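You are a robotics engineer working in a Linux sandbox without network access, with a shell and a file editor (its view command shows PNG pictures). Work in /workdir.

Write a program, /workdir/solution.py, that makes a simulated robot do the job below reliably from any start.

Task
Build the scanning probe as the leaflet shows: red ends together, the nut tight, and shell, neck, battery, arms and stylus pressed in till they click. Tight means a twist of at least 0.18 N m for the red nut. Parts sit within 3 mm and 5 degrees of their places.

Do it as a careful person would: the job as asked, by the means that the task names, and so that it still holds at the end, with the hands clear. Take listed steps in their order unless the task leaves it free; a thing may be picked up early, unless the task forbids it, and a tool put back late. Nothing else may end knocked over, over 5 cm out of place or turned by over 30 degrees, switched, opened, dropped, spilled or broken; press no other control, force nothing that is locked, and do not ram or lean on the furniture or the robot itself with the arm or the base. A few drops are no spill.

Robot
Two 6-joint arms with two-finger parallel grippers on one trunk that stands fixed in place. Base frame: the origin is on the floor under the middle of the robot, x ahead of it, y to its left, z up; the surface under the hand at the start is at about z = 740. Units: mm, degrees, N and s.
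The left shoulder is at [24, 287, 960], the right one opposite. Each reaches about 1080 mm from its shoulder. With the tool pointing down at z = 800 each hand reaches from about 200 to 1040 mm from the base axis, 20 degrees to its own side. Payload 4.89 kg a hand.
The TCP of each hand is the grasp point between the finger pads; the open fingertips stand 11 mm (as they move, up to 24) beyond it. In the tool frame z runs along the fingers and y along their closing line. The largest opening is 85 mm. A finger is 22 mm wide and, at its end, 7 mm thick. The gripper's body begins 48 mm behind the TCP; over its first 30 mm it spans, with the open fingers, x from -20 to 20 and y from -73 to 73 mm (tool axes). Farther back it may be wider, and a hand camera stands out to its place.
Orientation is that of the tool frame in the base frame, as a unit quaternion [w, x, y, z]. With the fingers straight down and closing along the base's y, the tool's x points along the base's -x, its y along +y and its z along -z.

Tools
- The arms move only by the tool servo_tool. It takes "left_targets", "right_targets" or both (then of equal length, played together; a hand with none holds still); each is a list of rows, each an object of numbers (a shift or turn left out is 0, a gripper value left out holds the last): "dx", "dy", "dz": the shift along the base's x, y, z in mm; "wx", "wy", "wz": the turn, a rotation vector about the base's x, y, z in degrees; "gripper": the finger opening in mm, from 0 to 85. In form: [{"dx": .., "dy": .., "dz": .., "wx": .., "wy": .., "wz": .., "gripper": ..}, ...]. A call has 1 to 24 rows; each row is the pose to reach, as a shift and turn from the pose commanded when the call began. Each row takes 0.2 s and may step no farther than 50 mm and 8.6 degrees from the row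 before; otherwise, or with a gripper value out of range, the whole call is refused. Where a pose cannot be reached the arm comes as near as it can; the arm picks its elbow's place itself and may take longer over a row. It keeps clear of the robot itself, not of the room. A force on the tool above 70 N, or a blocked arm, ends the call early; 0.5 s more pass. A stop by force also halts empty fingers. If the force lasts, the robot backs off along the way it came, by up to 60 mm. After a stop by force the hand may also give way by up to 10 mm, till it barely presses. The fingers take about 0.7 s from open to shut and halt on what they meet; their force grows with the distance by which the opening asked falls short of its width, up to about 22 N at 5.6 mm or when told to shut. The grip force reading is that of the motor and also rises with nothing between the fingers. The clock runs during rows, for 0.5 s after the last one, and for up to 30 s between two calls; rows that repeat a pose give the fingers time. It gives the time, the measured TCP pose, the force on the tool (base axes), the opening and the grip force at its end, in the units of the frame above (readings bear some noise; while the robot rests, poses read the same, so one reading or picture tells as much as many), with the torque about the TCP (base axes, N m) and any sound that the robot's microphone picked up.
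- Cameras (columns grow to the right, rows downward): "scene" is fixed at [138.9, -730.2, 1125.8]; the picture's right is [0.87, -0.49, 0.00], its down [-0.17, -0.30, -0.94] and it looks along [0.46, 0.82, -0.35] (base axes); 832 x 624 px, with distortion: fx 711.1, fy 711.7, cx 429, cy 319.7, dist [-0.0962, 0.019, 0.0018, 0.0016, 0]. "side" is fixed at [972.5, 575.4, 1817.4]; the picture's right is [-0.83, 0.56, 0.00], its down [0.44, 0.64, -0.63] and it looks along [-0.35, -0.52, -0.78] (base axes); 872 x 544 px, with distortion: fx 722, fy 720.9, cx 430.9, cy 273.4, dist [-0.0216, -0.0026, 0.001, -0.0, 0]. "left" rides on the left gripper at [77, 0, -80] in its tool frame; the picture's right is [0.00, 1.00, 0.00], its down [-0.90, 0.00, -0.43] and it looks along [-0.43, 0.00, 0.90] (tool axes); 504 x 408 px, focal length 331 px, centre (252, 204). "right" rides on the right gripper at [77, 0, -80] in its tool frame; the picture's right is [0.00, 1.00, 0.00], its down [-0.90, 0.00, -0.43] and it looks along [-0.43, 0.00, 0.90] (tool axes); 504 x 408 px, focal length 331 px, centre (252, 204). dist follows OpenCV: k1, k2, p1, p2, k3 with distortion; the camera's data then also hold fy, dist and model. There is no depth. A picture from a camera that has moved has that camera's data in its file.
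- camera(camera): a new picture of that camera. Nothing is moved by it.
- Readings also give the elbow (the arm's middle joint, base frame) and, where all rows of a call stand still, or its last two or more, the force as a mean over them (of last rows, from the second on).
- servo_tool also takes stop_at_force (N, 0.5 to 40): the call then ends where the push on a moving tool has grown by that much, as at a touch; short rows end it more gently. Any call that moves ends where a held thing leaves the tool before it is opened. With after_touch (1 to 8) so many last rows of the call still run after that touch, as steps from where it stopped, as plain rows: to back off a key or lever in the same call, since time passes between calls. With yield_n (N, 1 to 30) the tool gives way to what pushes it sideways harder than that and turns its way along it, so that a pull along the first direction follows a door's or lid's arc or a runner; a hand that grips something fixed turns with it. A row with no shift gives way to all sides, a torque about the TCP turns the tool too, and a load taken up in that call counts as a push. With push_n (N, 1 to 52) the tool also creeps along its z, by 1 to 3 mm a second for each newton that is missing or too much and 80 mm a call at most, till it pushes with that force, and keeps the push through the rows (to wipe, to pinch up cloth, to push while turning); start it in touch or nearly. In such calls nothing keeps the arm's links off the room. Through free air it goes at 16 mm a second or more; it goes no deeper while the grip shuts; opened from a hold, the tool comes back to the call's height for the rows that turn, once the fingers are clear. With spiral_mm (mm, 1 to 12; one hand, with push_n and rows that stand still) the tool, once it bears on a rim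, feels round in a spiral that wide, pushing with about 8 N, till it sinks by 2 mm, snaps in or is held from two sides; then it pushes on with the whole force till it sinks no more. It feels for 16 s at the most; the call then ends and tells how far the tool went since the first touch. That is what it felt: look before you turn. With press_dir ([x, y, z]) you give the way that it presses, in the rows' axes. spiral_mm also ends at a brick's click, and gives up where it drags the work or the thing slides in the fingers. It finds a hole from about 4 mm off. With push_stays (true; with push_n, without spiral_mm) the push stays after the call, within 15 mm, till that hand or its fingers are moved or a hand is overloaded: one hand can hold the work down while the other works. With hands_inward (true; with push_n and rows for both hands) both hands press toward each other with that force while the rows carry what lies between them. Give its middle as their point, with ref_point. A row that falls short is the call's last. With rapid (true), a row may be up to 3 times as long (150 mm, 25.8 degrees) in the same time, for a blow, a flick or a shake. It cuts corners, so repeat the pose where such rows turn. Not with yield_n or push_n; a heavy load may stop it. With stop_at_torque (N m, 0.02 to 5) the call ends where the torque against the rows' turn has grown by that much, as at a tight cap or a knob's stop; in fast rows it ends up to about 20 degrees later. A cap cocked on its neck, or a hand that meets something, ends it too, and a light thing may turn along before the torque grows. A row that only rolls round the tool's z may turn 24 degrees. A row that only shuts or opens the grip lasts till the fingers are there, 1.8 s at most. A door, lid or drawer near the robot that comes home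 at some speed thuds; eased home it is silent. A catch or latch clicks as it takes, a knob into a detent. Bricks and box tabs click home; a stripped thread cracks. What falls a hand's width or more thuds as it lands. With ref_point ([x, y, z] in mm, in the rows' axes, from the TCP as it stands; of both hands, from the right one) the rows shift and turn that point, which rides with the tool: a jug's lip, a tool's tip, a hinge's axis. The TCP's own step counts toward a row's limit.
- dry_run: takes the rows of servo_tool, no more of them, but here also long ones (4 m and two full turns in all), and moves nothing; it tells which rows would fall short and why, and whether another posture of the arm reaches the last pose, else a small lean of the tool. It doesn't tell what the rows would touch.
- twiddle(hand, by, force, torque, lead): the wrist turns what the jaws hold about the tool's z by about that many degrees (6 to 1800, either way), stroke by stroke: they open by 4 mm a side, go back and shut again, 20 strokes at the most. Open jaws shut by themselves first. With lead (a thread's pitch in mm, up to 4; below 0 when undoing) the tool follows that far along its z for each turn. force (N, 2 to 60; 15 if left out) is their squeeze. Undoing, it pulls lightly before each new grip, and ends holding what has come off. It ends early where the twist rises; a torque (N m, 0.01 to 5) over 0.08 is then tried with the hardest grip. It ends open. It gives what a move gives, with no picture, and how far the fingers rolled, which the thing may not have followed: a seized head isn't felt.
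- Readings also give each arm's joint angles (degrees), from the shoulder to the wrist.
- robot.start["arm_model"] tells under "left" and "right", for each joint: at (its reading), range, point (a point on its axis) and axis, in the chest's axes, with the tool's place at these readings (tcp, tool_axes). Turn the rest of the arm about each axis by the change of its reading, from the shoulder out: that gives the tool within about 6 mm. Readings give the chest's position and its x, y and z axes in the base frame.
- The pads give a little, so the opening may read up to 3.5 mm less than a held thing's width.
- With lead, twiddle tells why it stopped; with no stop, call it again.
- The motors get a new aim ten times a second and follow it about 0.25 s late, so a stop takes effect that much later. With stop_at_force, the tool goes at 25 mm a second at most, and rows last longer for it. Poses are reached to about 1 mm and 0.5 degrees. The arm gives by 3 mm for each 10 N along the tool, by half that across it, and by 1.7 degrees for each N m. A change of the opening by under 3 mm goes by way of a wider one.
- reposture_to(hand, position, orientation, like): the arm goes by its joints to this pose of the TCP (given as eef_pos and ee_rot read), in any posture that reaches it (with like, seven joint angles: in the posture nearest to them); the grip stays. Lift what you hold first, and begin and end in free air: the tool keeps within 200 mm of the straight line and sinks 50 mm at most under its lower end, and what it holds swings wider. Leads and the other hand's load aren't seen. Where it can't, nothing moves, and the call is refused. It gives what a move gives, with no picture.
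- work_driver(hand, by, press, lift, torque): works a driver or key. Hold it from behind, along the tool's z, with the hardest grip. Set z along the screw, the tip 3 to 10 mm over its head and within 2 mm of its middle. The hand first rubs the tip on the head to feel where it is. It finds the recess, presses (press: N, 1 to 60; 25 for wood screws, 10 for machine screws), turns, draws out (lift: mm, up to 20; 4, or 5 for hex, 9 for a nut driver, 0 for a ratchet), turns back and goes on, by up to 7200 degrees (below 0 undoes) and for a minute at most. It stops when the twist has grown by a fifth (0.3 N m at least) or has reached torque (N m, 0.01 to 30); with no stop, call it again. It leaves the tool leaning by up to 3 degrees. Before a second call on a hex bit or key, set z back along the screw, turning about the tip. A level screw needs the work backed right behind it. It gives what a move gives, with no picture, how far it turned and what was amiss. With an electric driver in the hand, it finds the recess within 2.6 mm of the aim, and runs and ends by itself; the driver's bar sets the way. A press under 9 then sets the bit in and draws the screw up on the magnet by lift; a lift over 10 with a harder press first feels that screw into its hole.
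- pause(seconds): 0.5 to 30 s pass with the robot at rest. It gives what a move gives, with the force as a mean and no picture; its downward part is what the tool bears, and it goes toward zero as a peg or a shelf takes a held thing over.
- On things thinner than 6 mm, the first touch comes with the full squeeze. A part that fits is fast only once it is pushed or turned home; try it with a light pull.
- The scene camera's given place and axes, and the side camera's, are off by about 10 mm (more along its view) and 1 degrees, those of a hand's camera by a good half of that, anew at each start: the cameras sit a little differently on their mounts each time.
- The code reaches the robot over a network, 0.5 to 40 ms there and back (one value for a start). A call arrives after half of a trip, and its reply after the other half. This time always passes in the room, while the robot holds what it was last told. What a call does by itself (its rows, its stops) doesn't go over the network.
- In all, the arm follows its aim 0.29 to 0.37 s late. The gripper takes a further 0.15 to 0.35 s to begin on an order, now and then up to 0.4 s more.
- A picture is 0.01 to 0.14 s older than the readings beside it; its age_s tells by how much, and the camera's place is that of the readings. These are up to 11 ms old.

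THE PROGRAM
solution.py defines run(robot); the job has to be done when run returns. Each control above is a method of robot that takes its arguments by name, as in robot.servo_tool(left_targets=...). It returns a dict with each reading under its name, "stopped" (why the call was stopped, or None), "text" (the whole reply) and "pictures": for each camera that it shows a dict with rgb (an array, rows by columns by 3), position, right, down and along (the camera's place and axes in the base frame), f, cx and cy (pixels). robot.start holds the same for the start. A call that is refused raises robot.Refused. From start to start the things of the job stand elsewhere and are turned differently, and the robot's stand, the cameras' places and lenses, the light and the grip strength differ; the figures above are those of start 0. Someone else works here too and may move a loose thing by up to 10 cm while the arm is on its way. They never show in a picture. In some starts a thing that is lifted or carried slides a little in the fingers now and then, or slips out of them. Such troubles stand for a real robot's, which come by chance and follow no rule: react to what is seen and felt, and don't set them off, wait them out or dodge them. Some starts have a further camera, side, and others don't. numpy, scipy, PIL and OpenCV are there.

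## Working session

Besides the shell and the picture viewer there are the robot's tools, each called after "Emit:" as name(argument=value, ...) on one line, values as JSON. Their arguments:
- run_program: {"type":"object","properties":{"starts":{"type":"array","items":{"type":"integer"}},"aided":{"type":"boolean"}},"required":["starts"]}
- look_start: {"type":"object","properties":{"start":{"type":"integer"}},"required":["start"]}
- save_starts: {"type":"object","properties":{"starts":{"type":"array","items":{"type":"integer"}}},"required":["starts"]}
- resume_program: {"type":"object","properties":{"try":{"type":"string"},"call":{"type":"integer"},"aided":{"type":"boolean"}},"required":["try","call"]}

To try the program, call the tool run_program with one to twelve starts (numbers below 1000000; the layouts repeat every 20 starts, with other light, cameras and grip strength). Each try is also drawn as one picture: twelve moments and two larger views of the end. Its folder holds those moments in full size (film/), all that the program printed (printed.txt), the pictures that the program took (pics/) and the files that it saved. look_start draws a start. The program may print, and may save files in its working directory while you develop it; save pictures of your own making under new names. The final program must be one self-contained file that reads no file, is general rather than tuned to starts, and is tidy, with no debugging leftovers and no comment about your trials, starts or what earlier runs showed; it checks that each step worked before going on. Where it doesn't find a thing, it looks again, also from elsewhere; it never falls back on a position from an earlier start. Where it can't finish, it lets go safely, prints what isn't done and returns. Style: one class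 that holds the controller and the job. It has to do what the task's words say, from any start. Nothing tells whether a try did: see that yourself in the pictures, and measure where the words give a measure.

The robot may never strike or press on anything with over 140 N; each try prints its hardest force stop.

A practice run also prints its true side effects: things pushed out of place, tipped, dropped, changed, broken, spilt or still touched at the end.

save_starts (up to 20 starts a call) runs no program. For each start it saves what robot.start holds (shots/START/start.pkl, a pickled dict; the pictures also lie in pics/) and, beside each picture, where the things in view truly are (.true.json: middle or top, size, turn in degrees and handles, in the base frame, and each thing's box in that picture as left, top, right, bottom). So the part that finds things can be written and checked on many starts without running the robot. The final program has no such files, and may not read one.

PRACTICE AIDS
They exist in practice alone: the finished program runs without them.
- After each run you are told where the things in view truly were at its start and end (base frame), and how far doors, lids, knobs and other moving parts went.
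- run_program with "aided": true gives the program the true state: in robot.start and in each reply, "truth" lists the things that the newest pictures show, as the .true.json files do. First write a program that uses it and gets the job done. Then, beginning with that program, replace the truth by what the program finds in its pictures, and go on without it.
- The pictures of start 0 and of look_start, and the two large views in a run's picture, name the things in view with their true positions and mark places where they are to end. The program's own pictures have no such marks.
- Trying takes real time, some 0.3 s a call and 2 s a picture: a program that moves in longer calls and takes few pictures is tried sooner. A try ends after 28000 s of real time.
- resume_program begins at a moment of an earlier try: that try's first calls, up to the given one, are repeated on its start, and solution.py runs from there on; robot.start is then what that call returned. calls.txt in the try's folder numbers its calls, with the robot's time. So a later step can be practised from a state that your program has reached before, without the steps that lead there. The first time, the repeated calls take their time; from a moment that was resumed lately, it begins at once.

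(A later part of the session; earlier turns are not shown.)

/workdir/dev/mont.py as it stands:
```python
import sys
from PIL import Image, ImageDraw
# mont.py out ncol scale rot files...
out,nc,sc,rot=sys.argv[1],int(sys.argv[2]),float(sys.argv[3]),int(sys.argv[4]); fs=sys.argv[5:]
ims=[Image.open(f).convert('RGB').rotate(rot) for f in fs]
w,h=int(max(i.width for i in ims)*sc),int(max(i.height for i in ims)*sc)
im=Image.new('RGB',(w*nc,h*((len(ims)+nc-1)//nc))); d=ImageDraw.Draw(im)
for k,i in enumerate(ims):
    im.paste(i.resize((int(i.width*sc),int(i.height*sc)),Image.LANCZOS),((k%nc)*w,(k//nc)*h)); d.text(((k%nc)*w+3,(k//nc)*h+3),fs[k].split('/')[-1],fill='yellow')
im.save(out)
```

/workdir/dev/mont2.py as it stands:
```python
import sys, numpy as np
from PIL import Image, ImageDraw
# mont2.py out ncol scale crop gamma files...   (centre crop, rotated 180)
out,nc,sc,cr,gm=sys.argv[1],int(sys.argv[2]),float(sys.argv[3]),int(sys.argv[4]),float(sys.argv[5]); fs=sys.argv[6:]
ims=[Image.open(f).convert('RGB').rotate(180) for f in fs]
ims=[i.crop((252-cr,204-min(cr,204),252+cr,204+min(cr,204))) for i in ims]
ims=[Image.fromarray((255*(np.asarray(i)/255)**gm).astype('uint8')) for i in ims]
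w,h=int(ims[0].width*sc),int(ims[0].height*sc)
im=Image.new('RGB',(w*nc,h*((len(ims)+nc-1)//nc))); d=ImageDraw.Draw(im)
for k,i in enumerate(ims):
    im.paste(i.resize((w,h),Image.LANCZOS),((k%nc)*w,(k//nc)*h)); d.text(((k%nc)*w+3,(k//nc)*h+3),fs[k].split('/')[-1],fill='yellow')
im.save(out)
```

```bash
cd /workdir/runs/004_start0; head -c 4200 printed.txt | cut -c1-150; python3 ../../dev/mont2.py /tmp/m2.png 4 1.6 150 0.6 hub_[0123].png stylus_[0123].png arm_[0123].png
```

```text
   NOTE 10.5 ["right hand out of reach, approached as far as the arm can: row 3 (row 3: the arm would meet the robot's body; short by 37.0 mm and 0.0 
   SHORT right [ 430.95 -340.36  796.41] [ 431.3 -340.4  833.6] [-8.4, 9.7, 0.0, 158.9, 198.2, 90.3, 0.6]
   NOTE 42.4 ['right hand out of reach, approached as far as the arm can: row 18 (row 18: joint 6 at its end (1 is at the shoulder); short by 1.0 mm a
   NOTE 43.3 ['right hand out of reach, approached as far as the arm can: row 1 (row 1: joint 6 at its end (1 is at the shoulder); short by 12.0 mm an
   SHORT right [ 416.09 -338.    792.38] [ 417.5 -335.5  875.8] [-7.7, -6.2, 0.0, 138.6, 132.3, 90.6, -175.2]
   NOTE 132.8 ['right hand out of reach, approached as far as the arm can: row 13 (row 13: joint 3 at its end (1 is at the shoulder); short by 10.0 mm
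   SHORT right [787.77 -15.73 900.  ] [772.7 -41.1 900.3] [17.3, 74.9, 0.0, 1.7, 54.4, 86.3, 0.9]
   NOTE 133.7 ['right hand out of reach, approached as far as the arm can: row 1 (row 1: joint 3 at its end (1 is at the shoulder); short by 12.0 mm a
   SHORT right [787.77 -15.73 799.16] [774.8 -36.8 877.1] [17.4, 75.0, 0.0, 4.9, 57.4, 85.8, 3.1]
   NOTE 134.7 ['right hand out of reach, approached as far as the arm can: row 1 (row 1: joint 3 at its end (1 is at the shoulder); short by 12.0 mm a
   SHORT right [774.8 -36.8 900. ] [773.5 -37.5 888.4] [17.4, 75.2, 0.0, 2.8, 55.7, 85.8, 3.1]
[10, 0, 0] t 197.6 p [522.8, -146.6, 900.1] w [-0.11  0.23 -0.11] F [-0.1, 0.3, 0.8] None T [0.04, -0.01, 0.0] open 85.3 0.1 
      [-77.    0.7  80.5] [ 42.6   -0.34 -90.47] [  0.35 100.    -0.21]
[-10, 0, 0] t 198.5 p [512.6, -146.8, 900.3] w [-0.11  0.11 -0.11] F [0.4, -0.1, -0.5] None T [0.0, 0.0, -0.05] open 85.3 0.0 
      [-77.1   0.4  80.5] [ 42.7   -0.35 -90.42] [  0.34 100.    -0.23]
[0.5, 0, 0] t 199.3 p [512.7, -146.7, 900.4] w [-0.11  0.23 -0.11] F [-0.8, -0.4, -0.5] None T [0.02, 0.02, -0.01] open 85.3 0.1 
      [-77.    0.3  80.4] [ 42.66  -0.35 -90.44] [  0.34 100.    -0.23]
[0.5, 0, 0] t 200.2 p [514.0, -146.4, 900.3] w [-0.11  0.23 -0.23] F [0.1, 0.6, -0.6] None T [0.0, 0.0, -0.05] open 85.3 0.1 
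      [-77.    0.6  80.5] [ 42.65  -0.38 -90.44] [  0.38 100.    -0.24]
[0.5, 0, 0] t 201.1 p [514.0, -146.5, 900.4] w [-0.11  0.23 -0.23] F [0.5, -0.2, -0.1] None T [0.04, -0.01, 0.01] open 85.3 0.2 
      [-77.    0.7  80.4] [ 42.66  -0.38 -90.44] [  0.38 100.    -0.24]
[-0.5, 0, 0] t 202.0 p [514.0, -146.5, 900.4] w [-0.11  0.23 -0.23] F [0.7, -0.4, -0.2] None T [-0.03, -0.01, 0.0] open 85.3 0.1 
      [-76.9   0.7  80.4] [ 42.66  -0.38 -90.44] [  0.38 100.    -0.24]
[-0.5, 0, 0] t 202.9 p [513.5, -147.2, 900.2] w [-0.11  0.23 -0.11] F [-0.4, -0.1, 0.6] None T [0.02, 0.04, -0.01] open 85.3 0.1 
      [-77.2   0.5  80.5] [ 42.69  -0.34 -90.43] [  0.35 100.    -0.21]
[-0.5, 0, 0] t 203.8 p [512.7, -146.9, 900.2] w [-0.11  0.23 -0.11] F [0.1, 0.1, 0.4] None T [0.01, -0.02, -0.01] open 85.3 0.0 
      [-77.2   0.8  80.6] [ 42.66  -0.37 -90.45] [  0.36 100.    -0.23]
[0, 0.5, 0] t 204.7 p [512.6, -146.9, 900.2] w [-0.11  0.23 -0.23] F [0.0, 0.7, 0.8] None T [0.02, -0.03, 0.03] open 85.3 0.0 
      [-77.    0.7  80.6] [ 42.65  -0.36 -90.45] [  0.36 100.    -0.22]
[0, 0.5, 0] t 205.6 p [513.1, -145.9, 900.2] w [-0.11  0.23 -0.11] F [0.4, -0.9, 0.3] None T [0.02, 0.04, -0.05] open 85.3 0.0 
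      [-76.8   0.5  80.6] [ 42.67  -0.35 -90.44] [  0.34 100.    -0.24]
[0, -0.5, 0] t 206.5 p [513.1, -145.9, 900.2] w [-0.11  0.23 -0.11] F [1.1, -0.5, -0.5] None T [0.03, -0.03, -0.04] open 85.3 0.0 
      [-76.8   0.4  80.6] [ 42.67  -0.35 -90.44] [  0.34 100.    -0.23]
[0, -0.5, 0] t 207.4 p [512.8, -146.8, 900.0] w [-0.11  0.23 -0.23] F [0.2, -0.7, -0.2] None T [-0.01, 0.01, 0.02] open 85.3 0.1 
      [-77.2   0.5  80.7] [ 42.68  -0.33 -90.44] [  0.34 100.    -0.21]
[0, 0, -40] t 208.3 p [512.6, -145.8, 861.0] w [-0.11  0.23 -0.23] F [-0.3, -0.8, 0.4] None T [0.0, -0.01, 0.0] open 85.3 0.1 
      [-77.    0.5  80.5] [ 42.64  -0.4  -90.45] [  0.38 100.    -0.25]
[0, 0, 0] t 209.2 p [512.5, -146.0, 860.5] w [-0.11  0.23 -0.11] F [0.0, 0.4, 0.2] [-
```

View /tmp/m2.png

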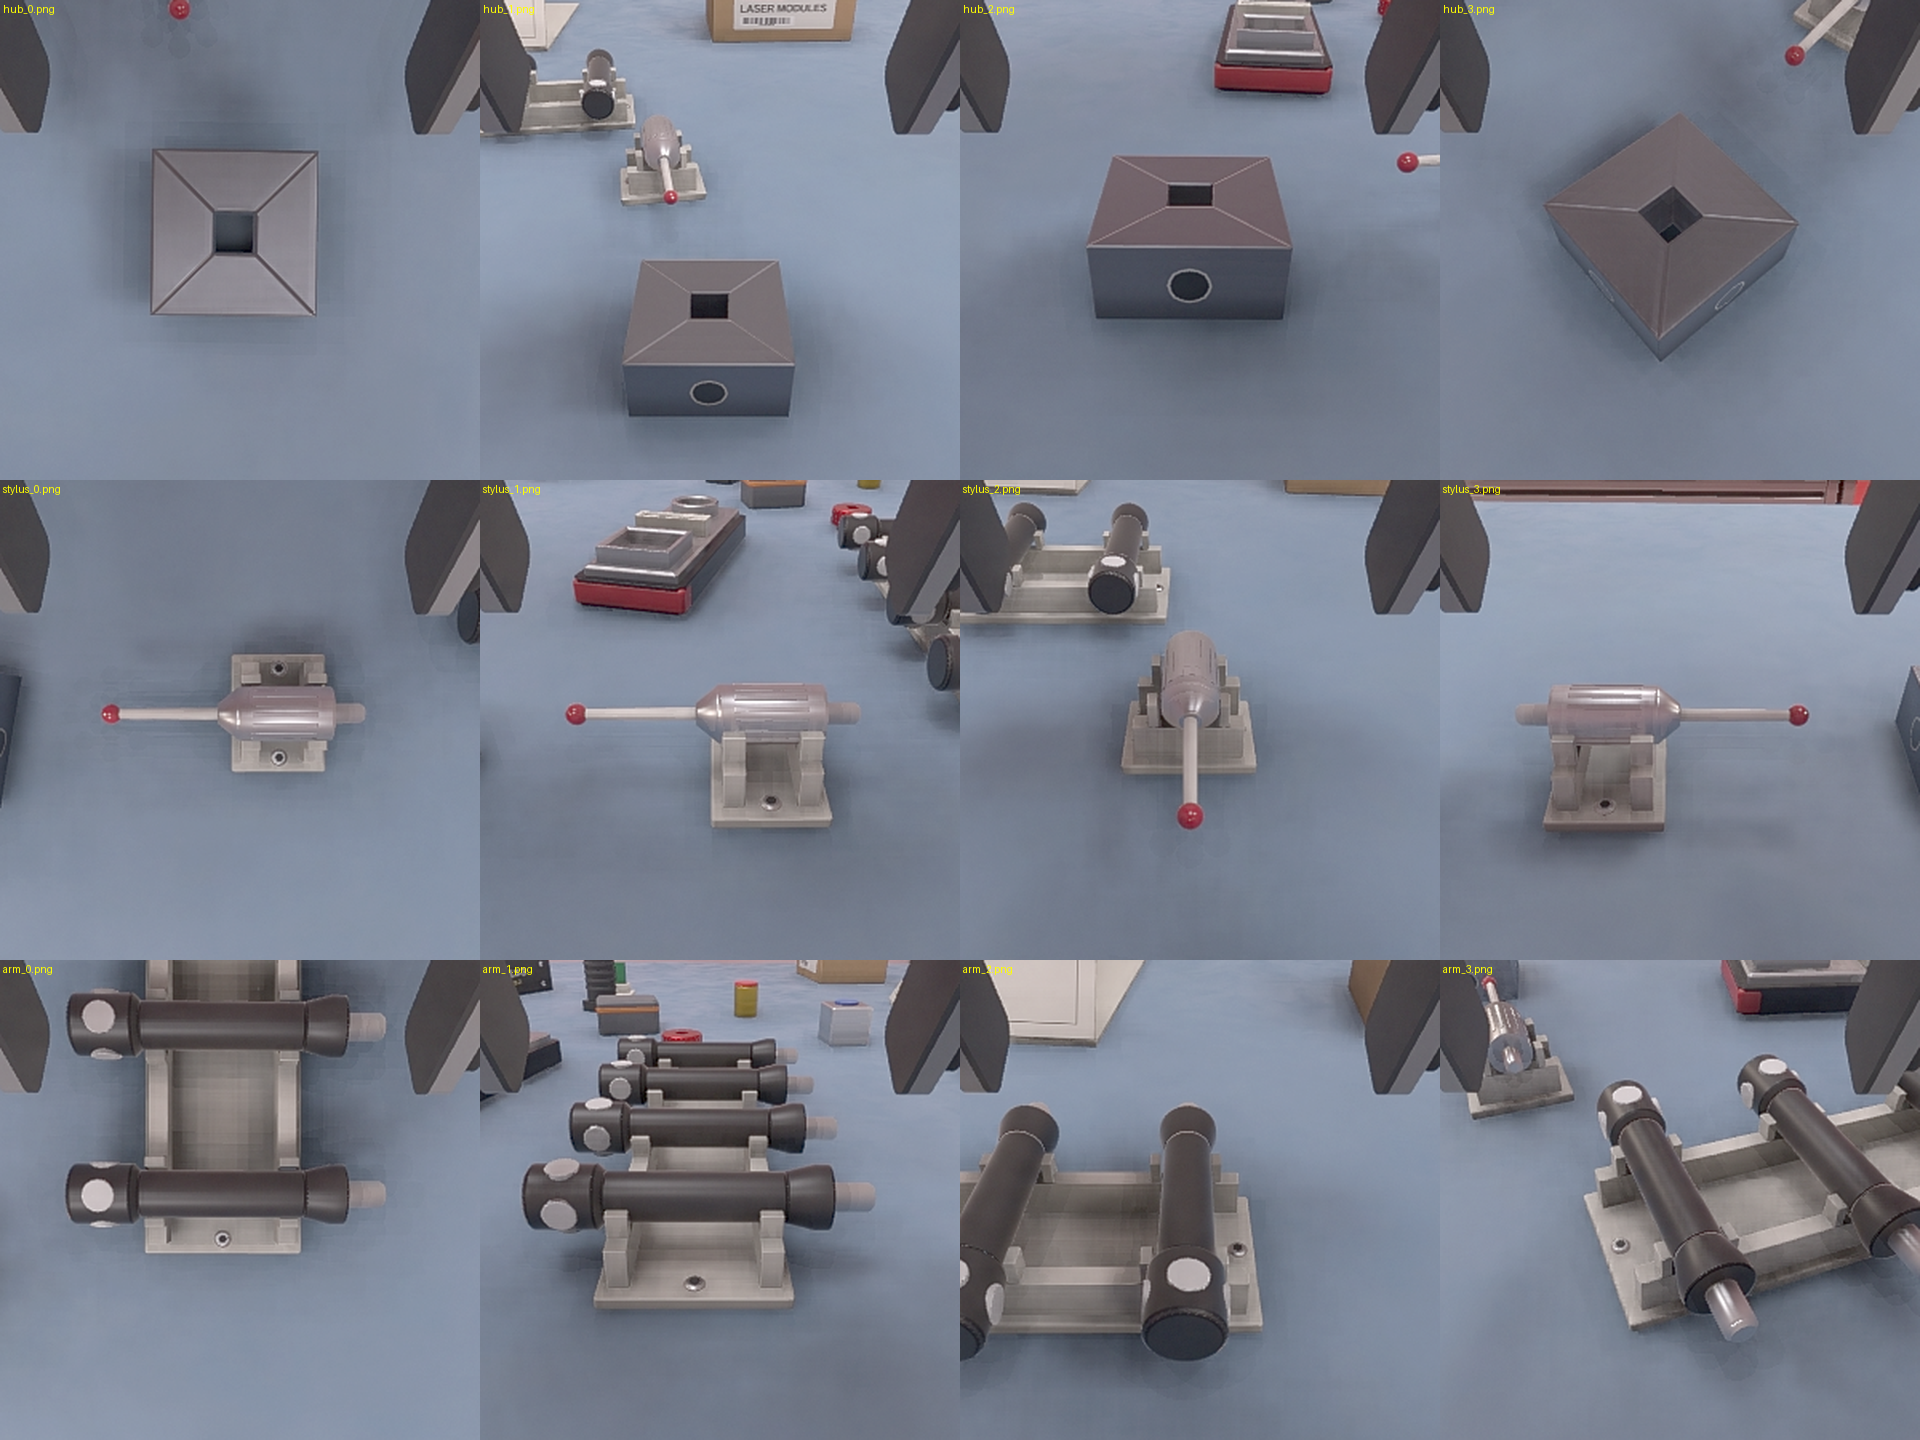

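```bash
cd /workdir; cat > dev/vis.py <<'E'
import numpy as np, cv2, pickle
from types import SimpleNamespace as NS
from scipy.spatial.transform import Rotation as Rot
np.set_printoptions(precision=2,suppress=True,linewidth=200)
def turn(v): return Rot.from_rotvec(np.array(v,float),degrees=True).as_matrix()
def Rz(a): return turn([0,0,a])
ALONG_X=np.array([[0,0,1.],[0,1,0],[-1,0,0]])
def rect(w,d,cut=0,x=0,y=0):
    a,b=w/2,d/2
    pts=[(a,b),(-a,b),(-a,-b),(a,-b)] if not cut else [(a,b-cut),(a-cut,b),(cut-a,b),(-a,b-cut),(-a,cut-b),(cut-a,-b),(a-cut,-b),(a,cut-b)]
    return np.array(pts,float)+(x,y)
def ring(r,x=0,y=0,n=24):
    t=np.arange(n)*2*np.pi/n
    return np.c_[x+r*np.cos(t),y+r*np.sin(t)]
class Shape:
    def __init__(s): s.pts=[];s.tan=[];s.limbs=[];s.solids=[];s.M=np.eye(3);s.cnt=[];s.fixed=None
    def line(s,a,b):
        a,b=s.M@np.array(a,float),s.M@np.array(b,float); L=np.linalg.norm(b-a)
        n=int(L/2.5) if s.fixed is None else s.fixed[len(s.cnt)]; s.cnt.append(n)
        for t in (np.arange(n)+0.5)/max(n,1): s.pts.append(a+(b-a)*(0.04+0.92*t)); s.tan.append((b-a)/L)
    def loop(s,poly,z):
        for a,b in zip(poly,np.roll(poly,-1,0)): s.line((*a,z),(*b,z))
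    def circle(s,r,z,x=0,y=0,n=24):
        for t in np.arange(n)*2*np.pi/n:
            s.pts.append(s.M@(x+r*np.cos(t),y+r*np.sin(t),z)); s.tan.append(s.M@(-np.sin(t),np.cos(t),0))
    def solid(s,poly,z0,z1):
        e=np.roll(poly,-1,0)-poly; n=np.c_[e[:,1],-e[:,0]]/np.linalg.norm(e,axis=1)[:,None]
        N=np.r_[np.c_[n,np.zeros(len(n))],[[0,0,1],[0,0,-1]]]; d=np.r_[(n*poly).sum(1),z1,-z0]
        s.solids.append((N@s.M.T,d))
    def block(s,poly,z0,z1,top=True,foot=True,posts=True):
        s.solid(poly,z0,z1)
        if top: s.loop(poly,z1)
        if foot: s.loop(poly,z0)
        if posts:
            for a in poly: s.line((*a,z0),(*a,z1))
    def rod(s,r,z0,z1,x=0,y=0,top=True,foot=True,r1=None):
        r1=r if r1 is None else r1
        s.solid(ring(min(r,r1),x,y,16),z0,z1)
        if top: s.circle(r1,z1,x,y)
        if foot: s.circle(r,z0,x,y)
        n=int((z1-z0)/2.5) if s.fixed is None else s.fixed[len(s.cnt)]; s.cnt.append(n)
        for t in (np.arange(n)+0.5)/max(n,1): s.limbs.append((*(s.M@(x,y,z0+(z1-z0)*t)),*s.M[:,2],r+(r1-r)*t))
    def done(s):
        s.pts=np.array(s.pts).reshape(-1,3); s.tan=np.array(s.tan).reshape(-1,3); s.limbs=np.array(s.limbs).reshape(-1,7); return s
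def outline(sh,eye):
    c,a,r=sh.limbs[:,:3],sh.limbs[:,3:6],sh.limbs[:,6:]
    v=eye-c; v-=a*(v*a).sum(1,keepdims=True); d=np.maximum(np.linalg.norm(v,axis=1,keepdims=True),r+1e-6); v/=d
    k=r/d; w=np.cross(a,v)*np.sqrt(1-k*k)
    return np.r_[sh.pts,c+r*(v*k+w),c+r*(v*k-w)],np.r_[sh.tan,a,a]
def hidden(solids,pts,eye,shrink=0.3):
    out=np.zeros(len(pts),bool)
    for N,d in solids:
        a=pts@N.T-(d-shrink); b=N@eye-(d-shrink)
        t=a/np.where(np.abs(a-b)<1e-9,1e-9,a-b)
        lo=np.where(a>0,np.where(b>0,2,t),0).max(1); hi=np.where((b>0)&(a<=0),t,1).min(1)
        out|=lo<hi
    return out
def load(path,hand):
    P,l=pickle.load(open(path,'rb'))
    Rc=np.array([P['right'],P['down'],P['along']]); u,_,vt=np.linalg.svd(Rc)
    img=cv2.GaussianBlur(P['rgb'].astype(np.float32),(0,0),0.6)
    return NS(img=img,rgb=P['rgb'],C0=np.array(P['position']),R0=u@vt,f0=P['f'],c=np.array([P['cx'],P['cy']]),hand=hand,name=path,last=l)
def cam(v,k):
    return v.C0+v.R0.T@k[:3],turn(k[3:6])@v.R0,v.f0*(1+k[6]/100)
def project(v,k,X):
    C,R,f=cam(v,k); Y=(X-C)@R.T
    return Y[...,:2]/Y[...,2:]*f+v.c-0.5
def measure(v,k,sh,R,t,reach):
    C=cam(v,k)[0]; eye=R.T@(C-t); pts,tan=outline(sh,eye)
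    X=pts@R.T+t; u=project(v,k,X); d=project(v,k,X+0.5*tan@R.T)-u; L=np.linalg.norm(d,axis=1); d/=np.maximum(L,1e-9)[:,None]
    n=np.c_[-d[:,1],d[:,0]]
    ok=~hidden(sh.solids,pts,eye)&(L>0.15)&(u>4).all(1)&(u<(500,404)).all(1)
    off=np.arange(-reach-1,reach+1.01,0.25)
    prof=0
    for a in (-1.2,0,1.2):
        q=(u[:,None]+off[None,:,None]*n[:,None]+a*d[:,None]).astype(np.float32)
        prof=prof+cv2.remap(v.img,q[...,0],q[...,1],cv2.INTER_CUBIC,borderMode=cv2.BORDER_REPLICATE)/3
    g=np.linalg.norm(prof[:,4:]-prof[:,:-4],axis=2); off=off[2:-2]
    peak=(g[:,1:-1]>=g[:,:-2])&(g[:,1:-1]>g[:,2:])
    sc=peak*np.sqrt(g[:,1:-1])*np.exp(-0.5*(off[1:-1]/reach*1.5)**2)
    j=sc.argmax(1)+1; i=np.arange(len(j)); a,b,c=g[i,j-1],g[i,j],g[i,j+1]
    s=off[j]+0.25*np.clip(0.5*(a-c)/np.minimum(a-2*b+c,-1e-6),-1,1)
    w=np.clip((b-3)/12,0,1)*ok*(sc.max(1)>0)
    return u+s[:,None]*n,n,w,ok,u
def draw(v,k,items,zoom=4,half=120,gamma=0.6,reach=2):
    us=[measure(v,k,sh,R,t,reach) for sh,R,t in items]
    c=np.concatenate([m[4][m[3]] for m in us]); c=((c.min(0)+c.max(0))/2).astype(int)
    x0,y0=c-half
    M=np.array([[zoom,0,-zoom*x0],[0,zoom,-zoom*y0]],float)
    im=cv2.warpAffine((255*(v.rgb/255)**gamma).astype(np.uint8),M,(int(2*half*zoom),int(2*half*zoom)),flags=cv2.INTER_CUBIC)
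    for q,n,w,ok,u in us:
        for a,b,ww in zip(u[ok],q[ok],w[ok]):
            col=(0,255,0) if ww>0.3 and np.linalg.norm(a-b)<0.6 else (255,0,0) if ww>0.3 else (255,255,0)
            cv2.circle(im,tuple(int(z) for z in (a-(x0,y0))*zoom*8),10,col,-1,cv2.LINE_AA,3)
    return im[::-1,::-1]
def ortho(v,k,O,ex,ey,w,h,res=0.1,gamma=0.6,grid=5):
    a,b=np.meshgrid(np.arange(-w/2,w/2,res),np.arange(h/2,-h/2,-res))
    u=project(v,k,O+a[...,None]*ex+b[...,None]*ey).astype(np.float32)
    im=cv2.remap((255*(v.rgb/255)**gamma).astype(np.uint8),u[...,0],u[...,1],cv2.INTER_CUBIC)
    for x in np.arange(-int(w/2/grid)*grid,w/2,grid):
        for y in np.arange(-int(h/2/grid)*grid,h/2,grid):
            cv2.circle(im,(int(round((x+w/2)/res)),int(round((h/2-y)/res))),3 if x==0 or y==0 else 2 if x%10==0 and y%10==0 else 1,(255,255,0) if x%10==0 and y%10==0 else (0,255,0),-1)
    return im
E
cat > dev/fitdims.py <<'E'
from vis import *
from scipy.optimize import least_squares
import glob,sys,json
def hub(s,p):
    s.block(rect(p.w,p.w),0,p.h); s.loop(rect(p.hole,p.hole),p.h)
    for a in (0,90,180,270):
        s.M=Rz(a)@ALONG_X; s.circle(p.r,p.w/2,-p.hz,0,16)
def base(s,p):
    s.block(rect(p.L,p.W,p.cut),0,p.h,posts=False)
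    s.block(rect(p.L2,p.W2,1),p.h,p.h2,foot=False,posts=False)
    s.rod(p.ro,p.h2,p.rh,p.rx); s.circle(p.ri,p.rh,p.rx)
    s.block(rect(p.sw,p.sl,0,p.sx),p.h2,p.sh); s.loop(rect(p.swi,p.sli,0,p.sx),p.sh)
    s.block(rect(p.qo,p.qo,0,p.qx),p.h2,p.qh); s.loop(rect(p.qi,p.qi,0,p.qx),p.qh)
def shell(s,p):
    s.block(rect(p.L,p.W),0,p.h)
    s.block(rect(p.qo,p.qo,0,p.qx),p.h,p.qh); s.loop(rect(p.qi,p.qi,0,p.qx),p.qh)
    s.block(rect(p.bl,p.bw,0,p.bx),p.h,p.bh); s.loop(rect(p.bli,p.bwi,0,p.bx),p.bh)
    s.block(rect(p.nl,p.nw,0,p.L/2+p.nl/2),p.n0,p.n1)
    for x in (p.c1,p.c2): s.loop(rect(p.cw,p.cl,0,x),p.h+0.3)
    s.M=ALONG_X; s.circle(p.r,p.L/2+p.nl,-p.hz,0,16)
def battery(s,p): s.block(rect(p.L,p.W,p.cut),0,p.h,posts=False)
def camm(s,p): s.block(rect(p.w,p.w),0,p.h); s.rod(p.r,p.h,p.h2,foot=False)
def laser(s,p): s.rod(p.r,0,p.h,top=False); s.rod(p.r2,p.h,p.h2)
def nut(s,p): s.rod(p.r,p.z0,p.h); s.circle(p.ri,p.h)
def board(s,p):
    s.block(rect(p.t,p.w),p.z0,p.h,foot=False); s.block(rect(p.pw,p.pl),0,p.ph); s.block(rect(p.sw,p.sl),p.ph,p.sh)
def neck(s,p):
    s.block(rect(p.w,p.w),0,p.h); s.rod(p.r,p.h,p.h2,foot=False); s.block(rect(p.q,p.q),p.h2,p.h3); s.rod(p.tr,p.h3,p.h4,foot=False)
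def arm(s,p):
    s.M=ALONG_X
    s.rod(p.pr,-p.a,0,foot=False); s.rod(p.r,-p.b,-p.a,r1=p.cr); s.rod(p.r,-p.c,-p.b,foot=False,top=False); s.rod(p.hr,-p.d,-p.c)
    s.M=np.eye(3); s.circle(p.dr,p.dz,-p.dx,0,16)
def stylus(s,p):
    s.M=ALONG_X
    s.rod(p.pr,-p.a,0,foot=False); s.rod(p.r,-p.b,-p.a); s.rod(p.sr,-p.d,-p.c,top=False,foot=False)
    s.M=np.eye(3); s.circle(p.br,0,-p.bx,0,12)
R3='/workdir/runs/003_start0/';R4='/workdir/runs/004_start0/'
T={'hub':(hub,dict(w=46,h=22,hole=11.5,r=5,hz=11),[435,-341,740,171],R4+'hub_[0-5]','right'),
'base':(base,dict(L=140,W=56,cut=3,h=14,L2=131,W2=47,h2=20,ro=15,ri=12,rh=27,rx=-44,sw=11,sl=41,sx=0,sh=30,swi=5.5,sli=35.5,qo=38,qi=32,qx=44,qh=27),[513,-147,740,-105],R4+'base_[0-5]','right'),
'cam':(camm,dict(w=30,h=28,r=9.5,h2=30),[753,-20,740,7],R4+'cam_[1-3]','right'),
'arm':(arm,dict(pr=4,a=10,r=7,cr=9,b=22,c=72,d=92,hr=9,dr=4.5,dz=9.2,dx=82),[698,-306,763,0],R4+'arm_[0-4]','right'),
'stylus':(stylus,dict(pr=3,a=9,r=8,b=38,c=45,d=72,sr=1.6,br=3,bx=76),[573.5,-336,764,0],R4+'stylus_[0-4]','right'),
'shell':(shell,dict(L=140,W=56,h=44,qo=35,qi=29,qx=-33,qh=51,bl=55,bw=41,bli=49,bwi=35,bx=36,bh=51,nl=16,nw=24,n0=10,n1=34,c1=24,c2=48,cw=4,cl=8,r=4,hz=22),[404,196,740,-120],R3+'shell_[0-4]','left'),
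'battery':(battery,dict(L=48,W=34,cut=3,h=25),[585,15,740,10],R3+'battery_[0-4]','left'),
'laser':(laser,dict(r=11,h=26,r2=10.5,h2=30),[684,84,740,0],R3+'laser_?','left'),
'nut':(nut,dict(r=13.3,z0=5,h=16,ri=4),[633,-66,740,0],R3+'nut_?','left'),
'board':(board,dict(t=4,w=34,z0=12,h=35,pw=36,pl=44,ph=3,sw=11,sl=41,sh=13),[540,202,740,90],R3+'board_?','left'),
'neck':(neck,dict(w=28,h=8,r=13,h2=64,q=10,h3=84,tr=4,h4=100),[547,110,740,60],R3+'neck_?','left')}
def build(name,d,fixed=None):
    s=Shape(); s.fixed=fixed; T[name][0](s,NS(**d)); return s.done()
def solve(names,K,state,free_dims,reaches,free_cam=True,ds=3):
    views={n:[load(f,T[n][4]) for f in sorted(glob.glob(T[n][3]+'.pkl'))] for n in names}
    for reach in reaches:
        sh={n:build(n,state[n][0]) for n in names}
        M={n:[measure(v,K,sh[n],Rz(state[n][1][3]),np.array(state[n][1][:3],float),reach) for v in views[n]] for n in names}
        x0=list(K)
        for n in names: x0+=list(state[n][1])+(list(state[n][0].values()) if free_dims else [])
        x0=np.array(x0,float)
        def unpack(x):
            k=x[:7]; i=7; st={}
            for n in names:
                pose=x[i:i+4]; i+=4; d=state[n][0]
                if free_dims: d=dict(zip(d,x[i:i+len(d)])); i+=len(d)
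                st[n]=(d,pose)
            return k,st
        cache={}
        def f(x):
            k,st=unpack(x); out=[(k-(0 if free_cam else K))/np.array([3,3,3,.5,.5,.5,.3])*(0.3 if free_cam else 100)]
            for n in names:
                d,pose=st[n]; key=(n,tuple(k),tuple(pose),tuple(d.values()))
                if key not in cache:
                    k2=(n,tuple(d.values()))
                    if k2 not in cache: cache[k2]=build(n,d,sh[n].cnt)
                    s=cache[k2]; R=Rz(pose[3]); o=[]
                    for v,(q,nn,w,ok,u) in zip(views[n],M[n]):
                        pts,_=outline(s,R.T@(cam(v,k)[0]-pose[:3])); m=w>0
                        o.append(((project(v,k,pts[m]@R.T+pose[:3])-q[m])*nn[m]).sum(1)*np.sqrt(w[m]))
                    o.append([(pose[2]-T[n][2][2])*(0.2 if n in('arm','stylus') else 10),(pose[3]-T[n][2][3])*0.01]); o.append((np.array(list(d.values()))-list(T[n][1].values()))/ds*0.3)
                    cache[key]=np.concatenate(o)
                out.append(cache[key])
            return np.concatenate(out)
        r=least_squares(f,x0,loss='cauchy',f_scale=max(0.3,reach/5),max_nfev=6)
        K,st=unpack(r.x); state.update(st)
        print(reach,'med',np.median(abs(r.fun)).round(3),K)
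    return K,views
if __name__=='__main__':
    state={n:(dict(T[n][1]),np.array(T[n][2],float)) for n in T}
    KK={}
    for hand,first in (('right',['hub','cam']),('left',['laser','nut','board'])):
        K,_=solve(first,np.zeros(7),state,False,(14,10,7,4,3,2))
        names=[n for n in T if T[n][4]==hand]
        K,_=solve(names,K,state,False,(5,3),False)
        K,views=solve(names,K,state,True,(4,3,2,1.5))
        KK[hand]=K
        for n in names:
            print(n,state[n][1],{a:round(float(b),2) for a,b in state[n][0].items()})
            ims=[draw(v,K,[(build(n,state[n][0]),Rz(state[n][1][3]),state[n][1][:3])],2 if n in('base','shell') else 3,165 if n in('base','shell') else 110) for v in views[n][:3]]
            cv2.imwrite(f'/tmp/fit_{n}.png',np.hstack(ims)[...,::-1])
    pickle.dump((KK,state),open('/workdir/dev/dims.pkl','wb'))
E
cd dev; time python3 fitdims.py; python3 mont.py /tmp/m.png 1 1 0 /tmp/fit_base.png /tmp/fit_shell.png /tmp/fit_neck.png
```

```text
14 med 1.397 [-0.65 -0.43 -2.83 -0.45  1.26 -0.05 -3.91]
10 med 0.573 [-1.01 -2.1  -6.94  0.12  0.87  0.23 -1.82]
7 med 0.496 [-1.18 -2.29 -9.15  0.18  0.78  0.3  -0.19]
4 med 0.397 [ -1.16  -2.42 -10.01   0.19   0.79   0.21   0.54]
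3 med 0.342 [ -1.05  -2.43 -10.28   0.17   0.83   0.15   0.78]
2 med 0.315 [ -0.82  -2.38 -10.84   0.14   0.91   0.11   1.18]
5 med 0.764 [ -0.79  -1.97 -11.14   0.14   0.91   0.11   1.18]
3 med 0.554 [ -0.78  -1.93 -10.9    0.14   0.91   0.11   1.18]
4 med 0.439 [-1.04 -1.42 -8.35 -0.02  0.82  0.15 -0.41]
3 med 0.341 [-0.96 -1.45 -7.33 -0.01  0.83  0.1  -0.32]
2 med 0.275 [-0.81 -1.52 -6.77  0.01  0.88  0.05 -0.21]
1.5 med 0.24 [-0.71 -1.68 -7.03  0.06  0.92  0.04 -0.04]
hub [ 435.   -341.22  740.64  170.59] {'w': 45.3, 'h': 21.6, 'hole': 11.31, 'r': 4.71, 'hz': 10.88}
base [ 512.41 -147.19  740.76 -105.33] {'L': 138.64, 'W': 55.51, 'cut': 2.88, 'h': 15.21, 'L2': 129.69, 'W2': 46.63, 'h2': 19.42, 'ro': 14.28, 'ri': 12.3, 'rh': 26.59, 'rx': -42.97, 'sw': 10.71, 'sl': 40.6, 'sx': -0.02, 'sh': 29.52, 'swi': 6.56, 'sli': 36.29, 'qo': 36.06, 'qi': 33.08, 'qx': 42.71, 'qh': 26.67}
cam [752.12 -20.01 740.     7.09] {'w': 29.24, 'h': 27.69, 'r': 8.82, 'h2': 30.09}
arm [ 696.35 -305.89  763.62    0.01] {'pr': 3.87, 'a': 12.26, 'r': 6.6, 'cr': 8.87, 'b': 22.8, 'c': 70.11, 'd': 89.71, 'hr': 8.51, 'dr': 4.48, 'dz': 8.67, 'dx': 80.98}
stylus [ 572.04 -335.58  764.21   -0.15] {'pr': 2.95, 'a': 9.07, 'r': 8.06, 'b': 37.14, 'c': 44.93, 'd': 71.95, 'sr': 1.56, 'br': 2.79, 'bx': 74.43}
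14 med 2.224 [ 2.42  2.57 -9.98  0.24  0.66 -0.46  2.86]
10 med 1.066 [  1.06   5.01 -42.93  -0.51  -0.02  -0.31  28.99]
7 med 0.817 [  0.8    4.95 -43.26  -0.46  -0.12  -0.23  29.83]
4 med 0.556 [  1.16   3.16 -49.36   0.08   0.01  -0.27  34.49]
3 med 0.479 [  1.34   3.05 -47.98   0.1    0.06  -0.32  33.57]
2 med 0.398 [  1.53   2.83 -50.35   0.16   0.12  -0.36  35.23]
5 med 0.896 [  1.53   2.82 -53.68   0.16   0.08  -0.36  35.23]
3 med 0.611 [  1.16   2.64 -54.04   0.16  -0.03  -0.36  35.23]
4 med 0.572 [  0.95   2.68 -42.14   0.17  -0.08  -0.37  31.37]
3 med 0.442 [  0.82   2.26 -14.67   0.31  -0.12  -0.31  18.7 ]
2 med 0.388 [  0.9    2.83 -13.96   0.18  -0.12  -0.3   14.38]
1.5 med 0.356 [  0.9    2.83 -13.96   0.18  -0.12  -0.3   14.38]
shell [ 403.98  196.04  739.99 -119.9 ] {'L': 134.13, 'W': 50.31, 'h': 42.86, 'qo': 31.25, 'qi': 28.61, 'qx': -29.78, 'qh': 50.07, 'bl': 51.07, 'bw': 39.74, 'bli': 47.79, 'bwi': 33.7, 'bx': 34.39, 'bh': 49.46, 'nl': 6.27, 'nw': 22.85, 'n0': -0.61, 'n1': 33.91, 'c1': 24.0, 'c2': 48.0, 'cw': 4.0, 'cl': 8.0, 'r': 3.6, 'hz': 6.81}
battery [584.74  14.71 742.08  10.33] {'L': 43.17, 'W': 30.64, 'cut': 3.13, 'h': 21.75}
laser [683.54  83.96 739.98  -0.02] {'r': 9.64, 'h': 25.56, 'r2': 9.66, 'h2': 28.99}
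nut [632.32 -66.44 725.68  -0.12] {'r': 12.06, 'z0': 21.06, 'h': 30.37, 'ri': 3.84}
board [539.45 201.46 745.3   89.9 ] {'t': 3.5, 'w': 30.3, 'z0': 12.0, 'h': 31.81, 'pw': 35.2, 'pl': 42.71, 'ph': 0.86, 'sw': 9.91, 'sl': 38.06, 'sh': 11.15}
neck [546.57 109.19 738.75  60.89] {'w': 25.61, 'h': 8.65, 'r': 12.56, 'h2': 65.73, 'q': 9.81, 'h3': 84.82, 'tr': 2.49, 'h4': 97.91}
real	1m5.158s
user	1m8.631s
sys	0m1.797s
```

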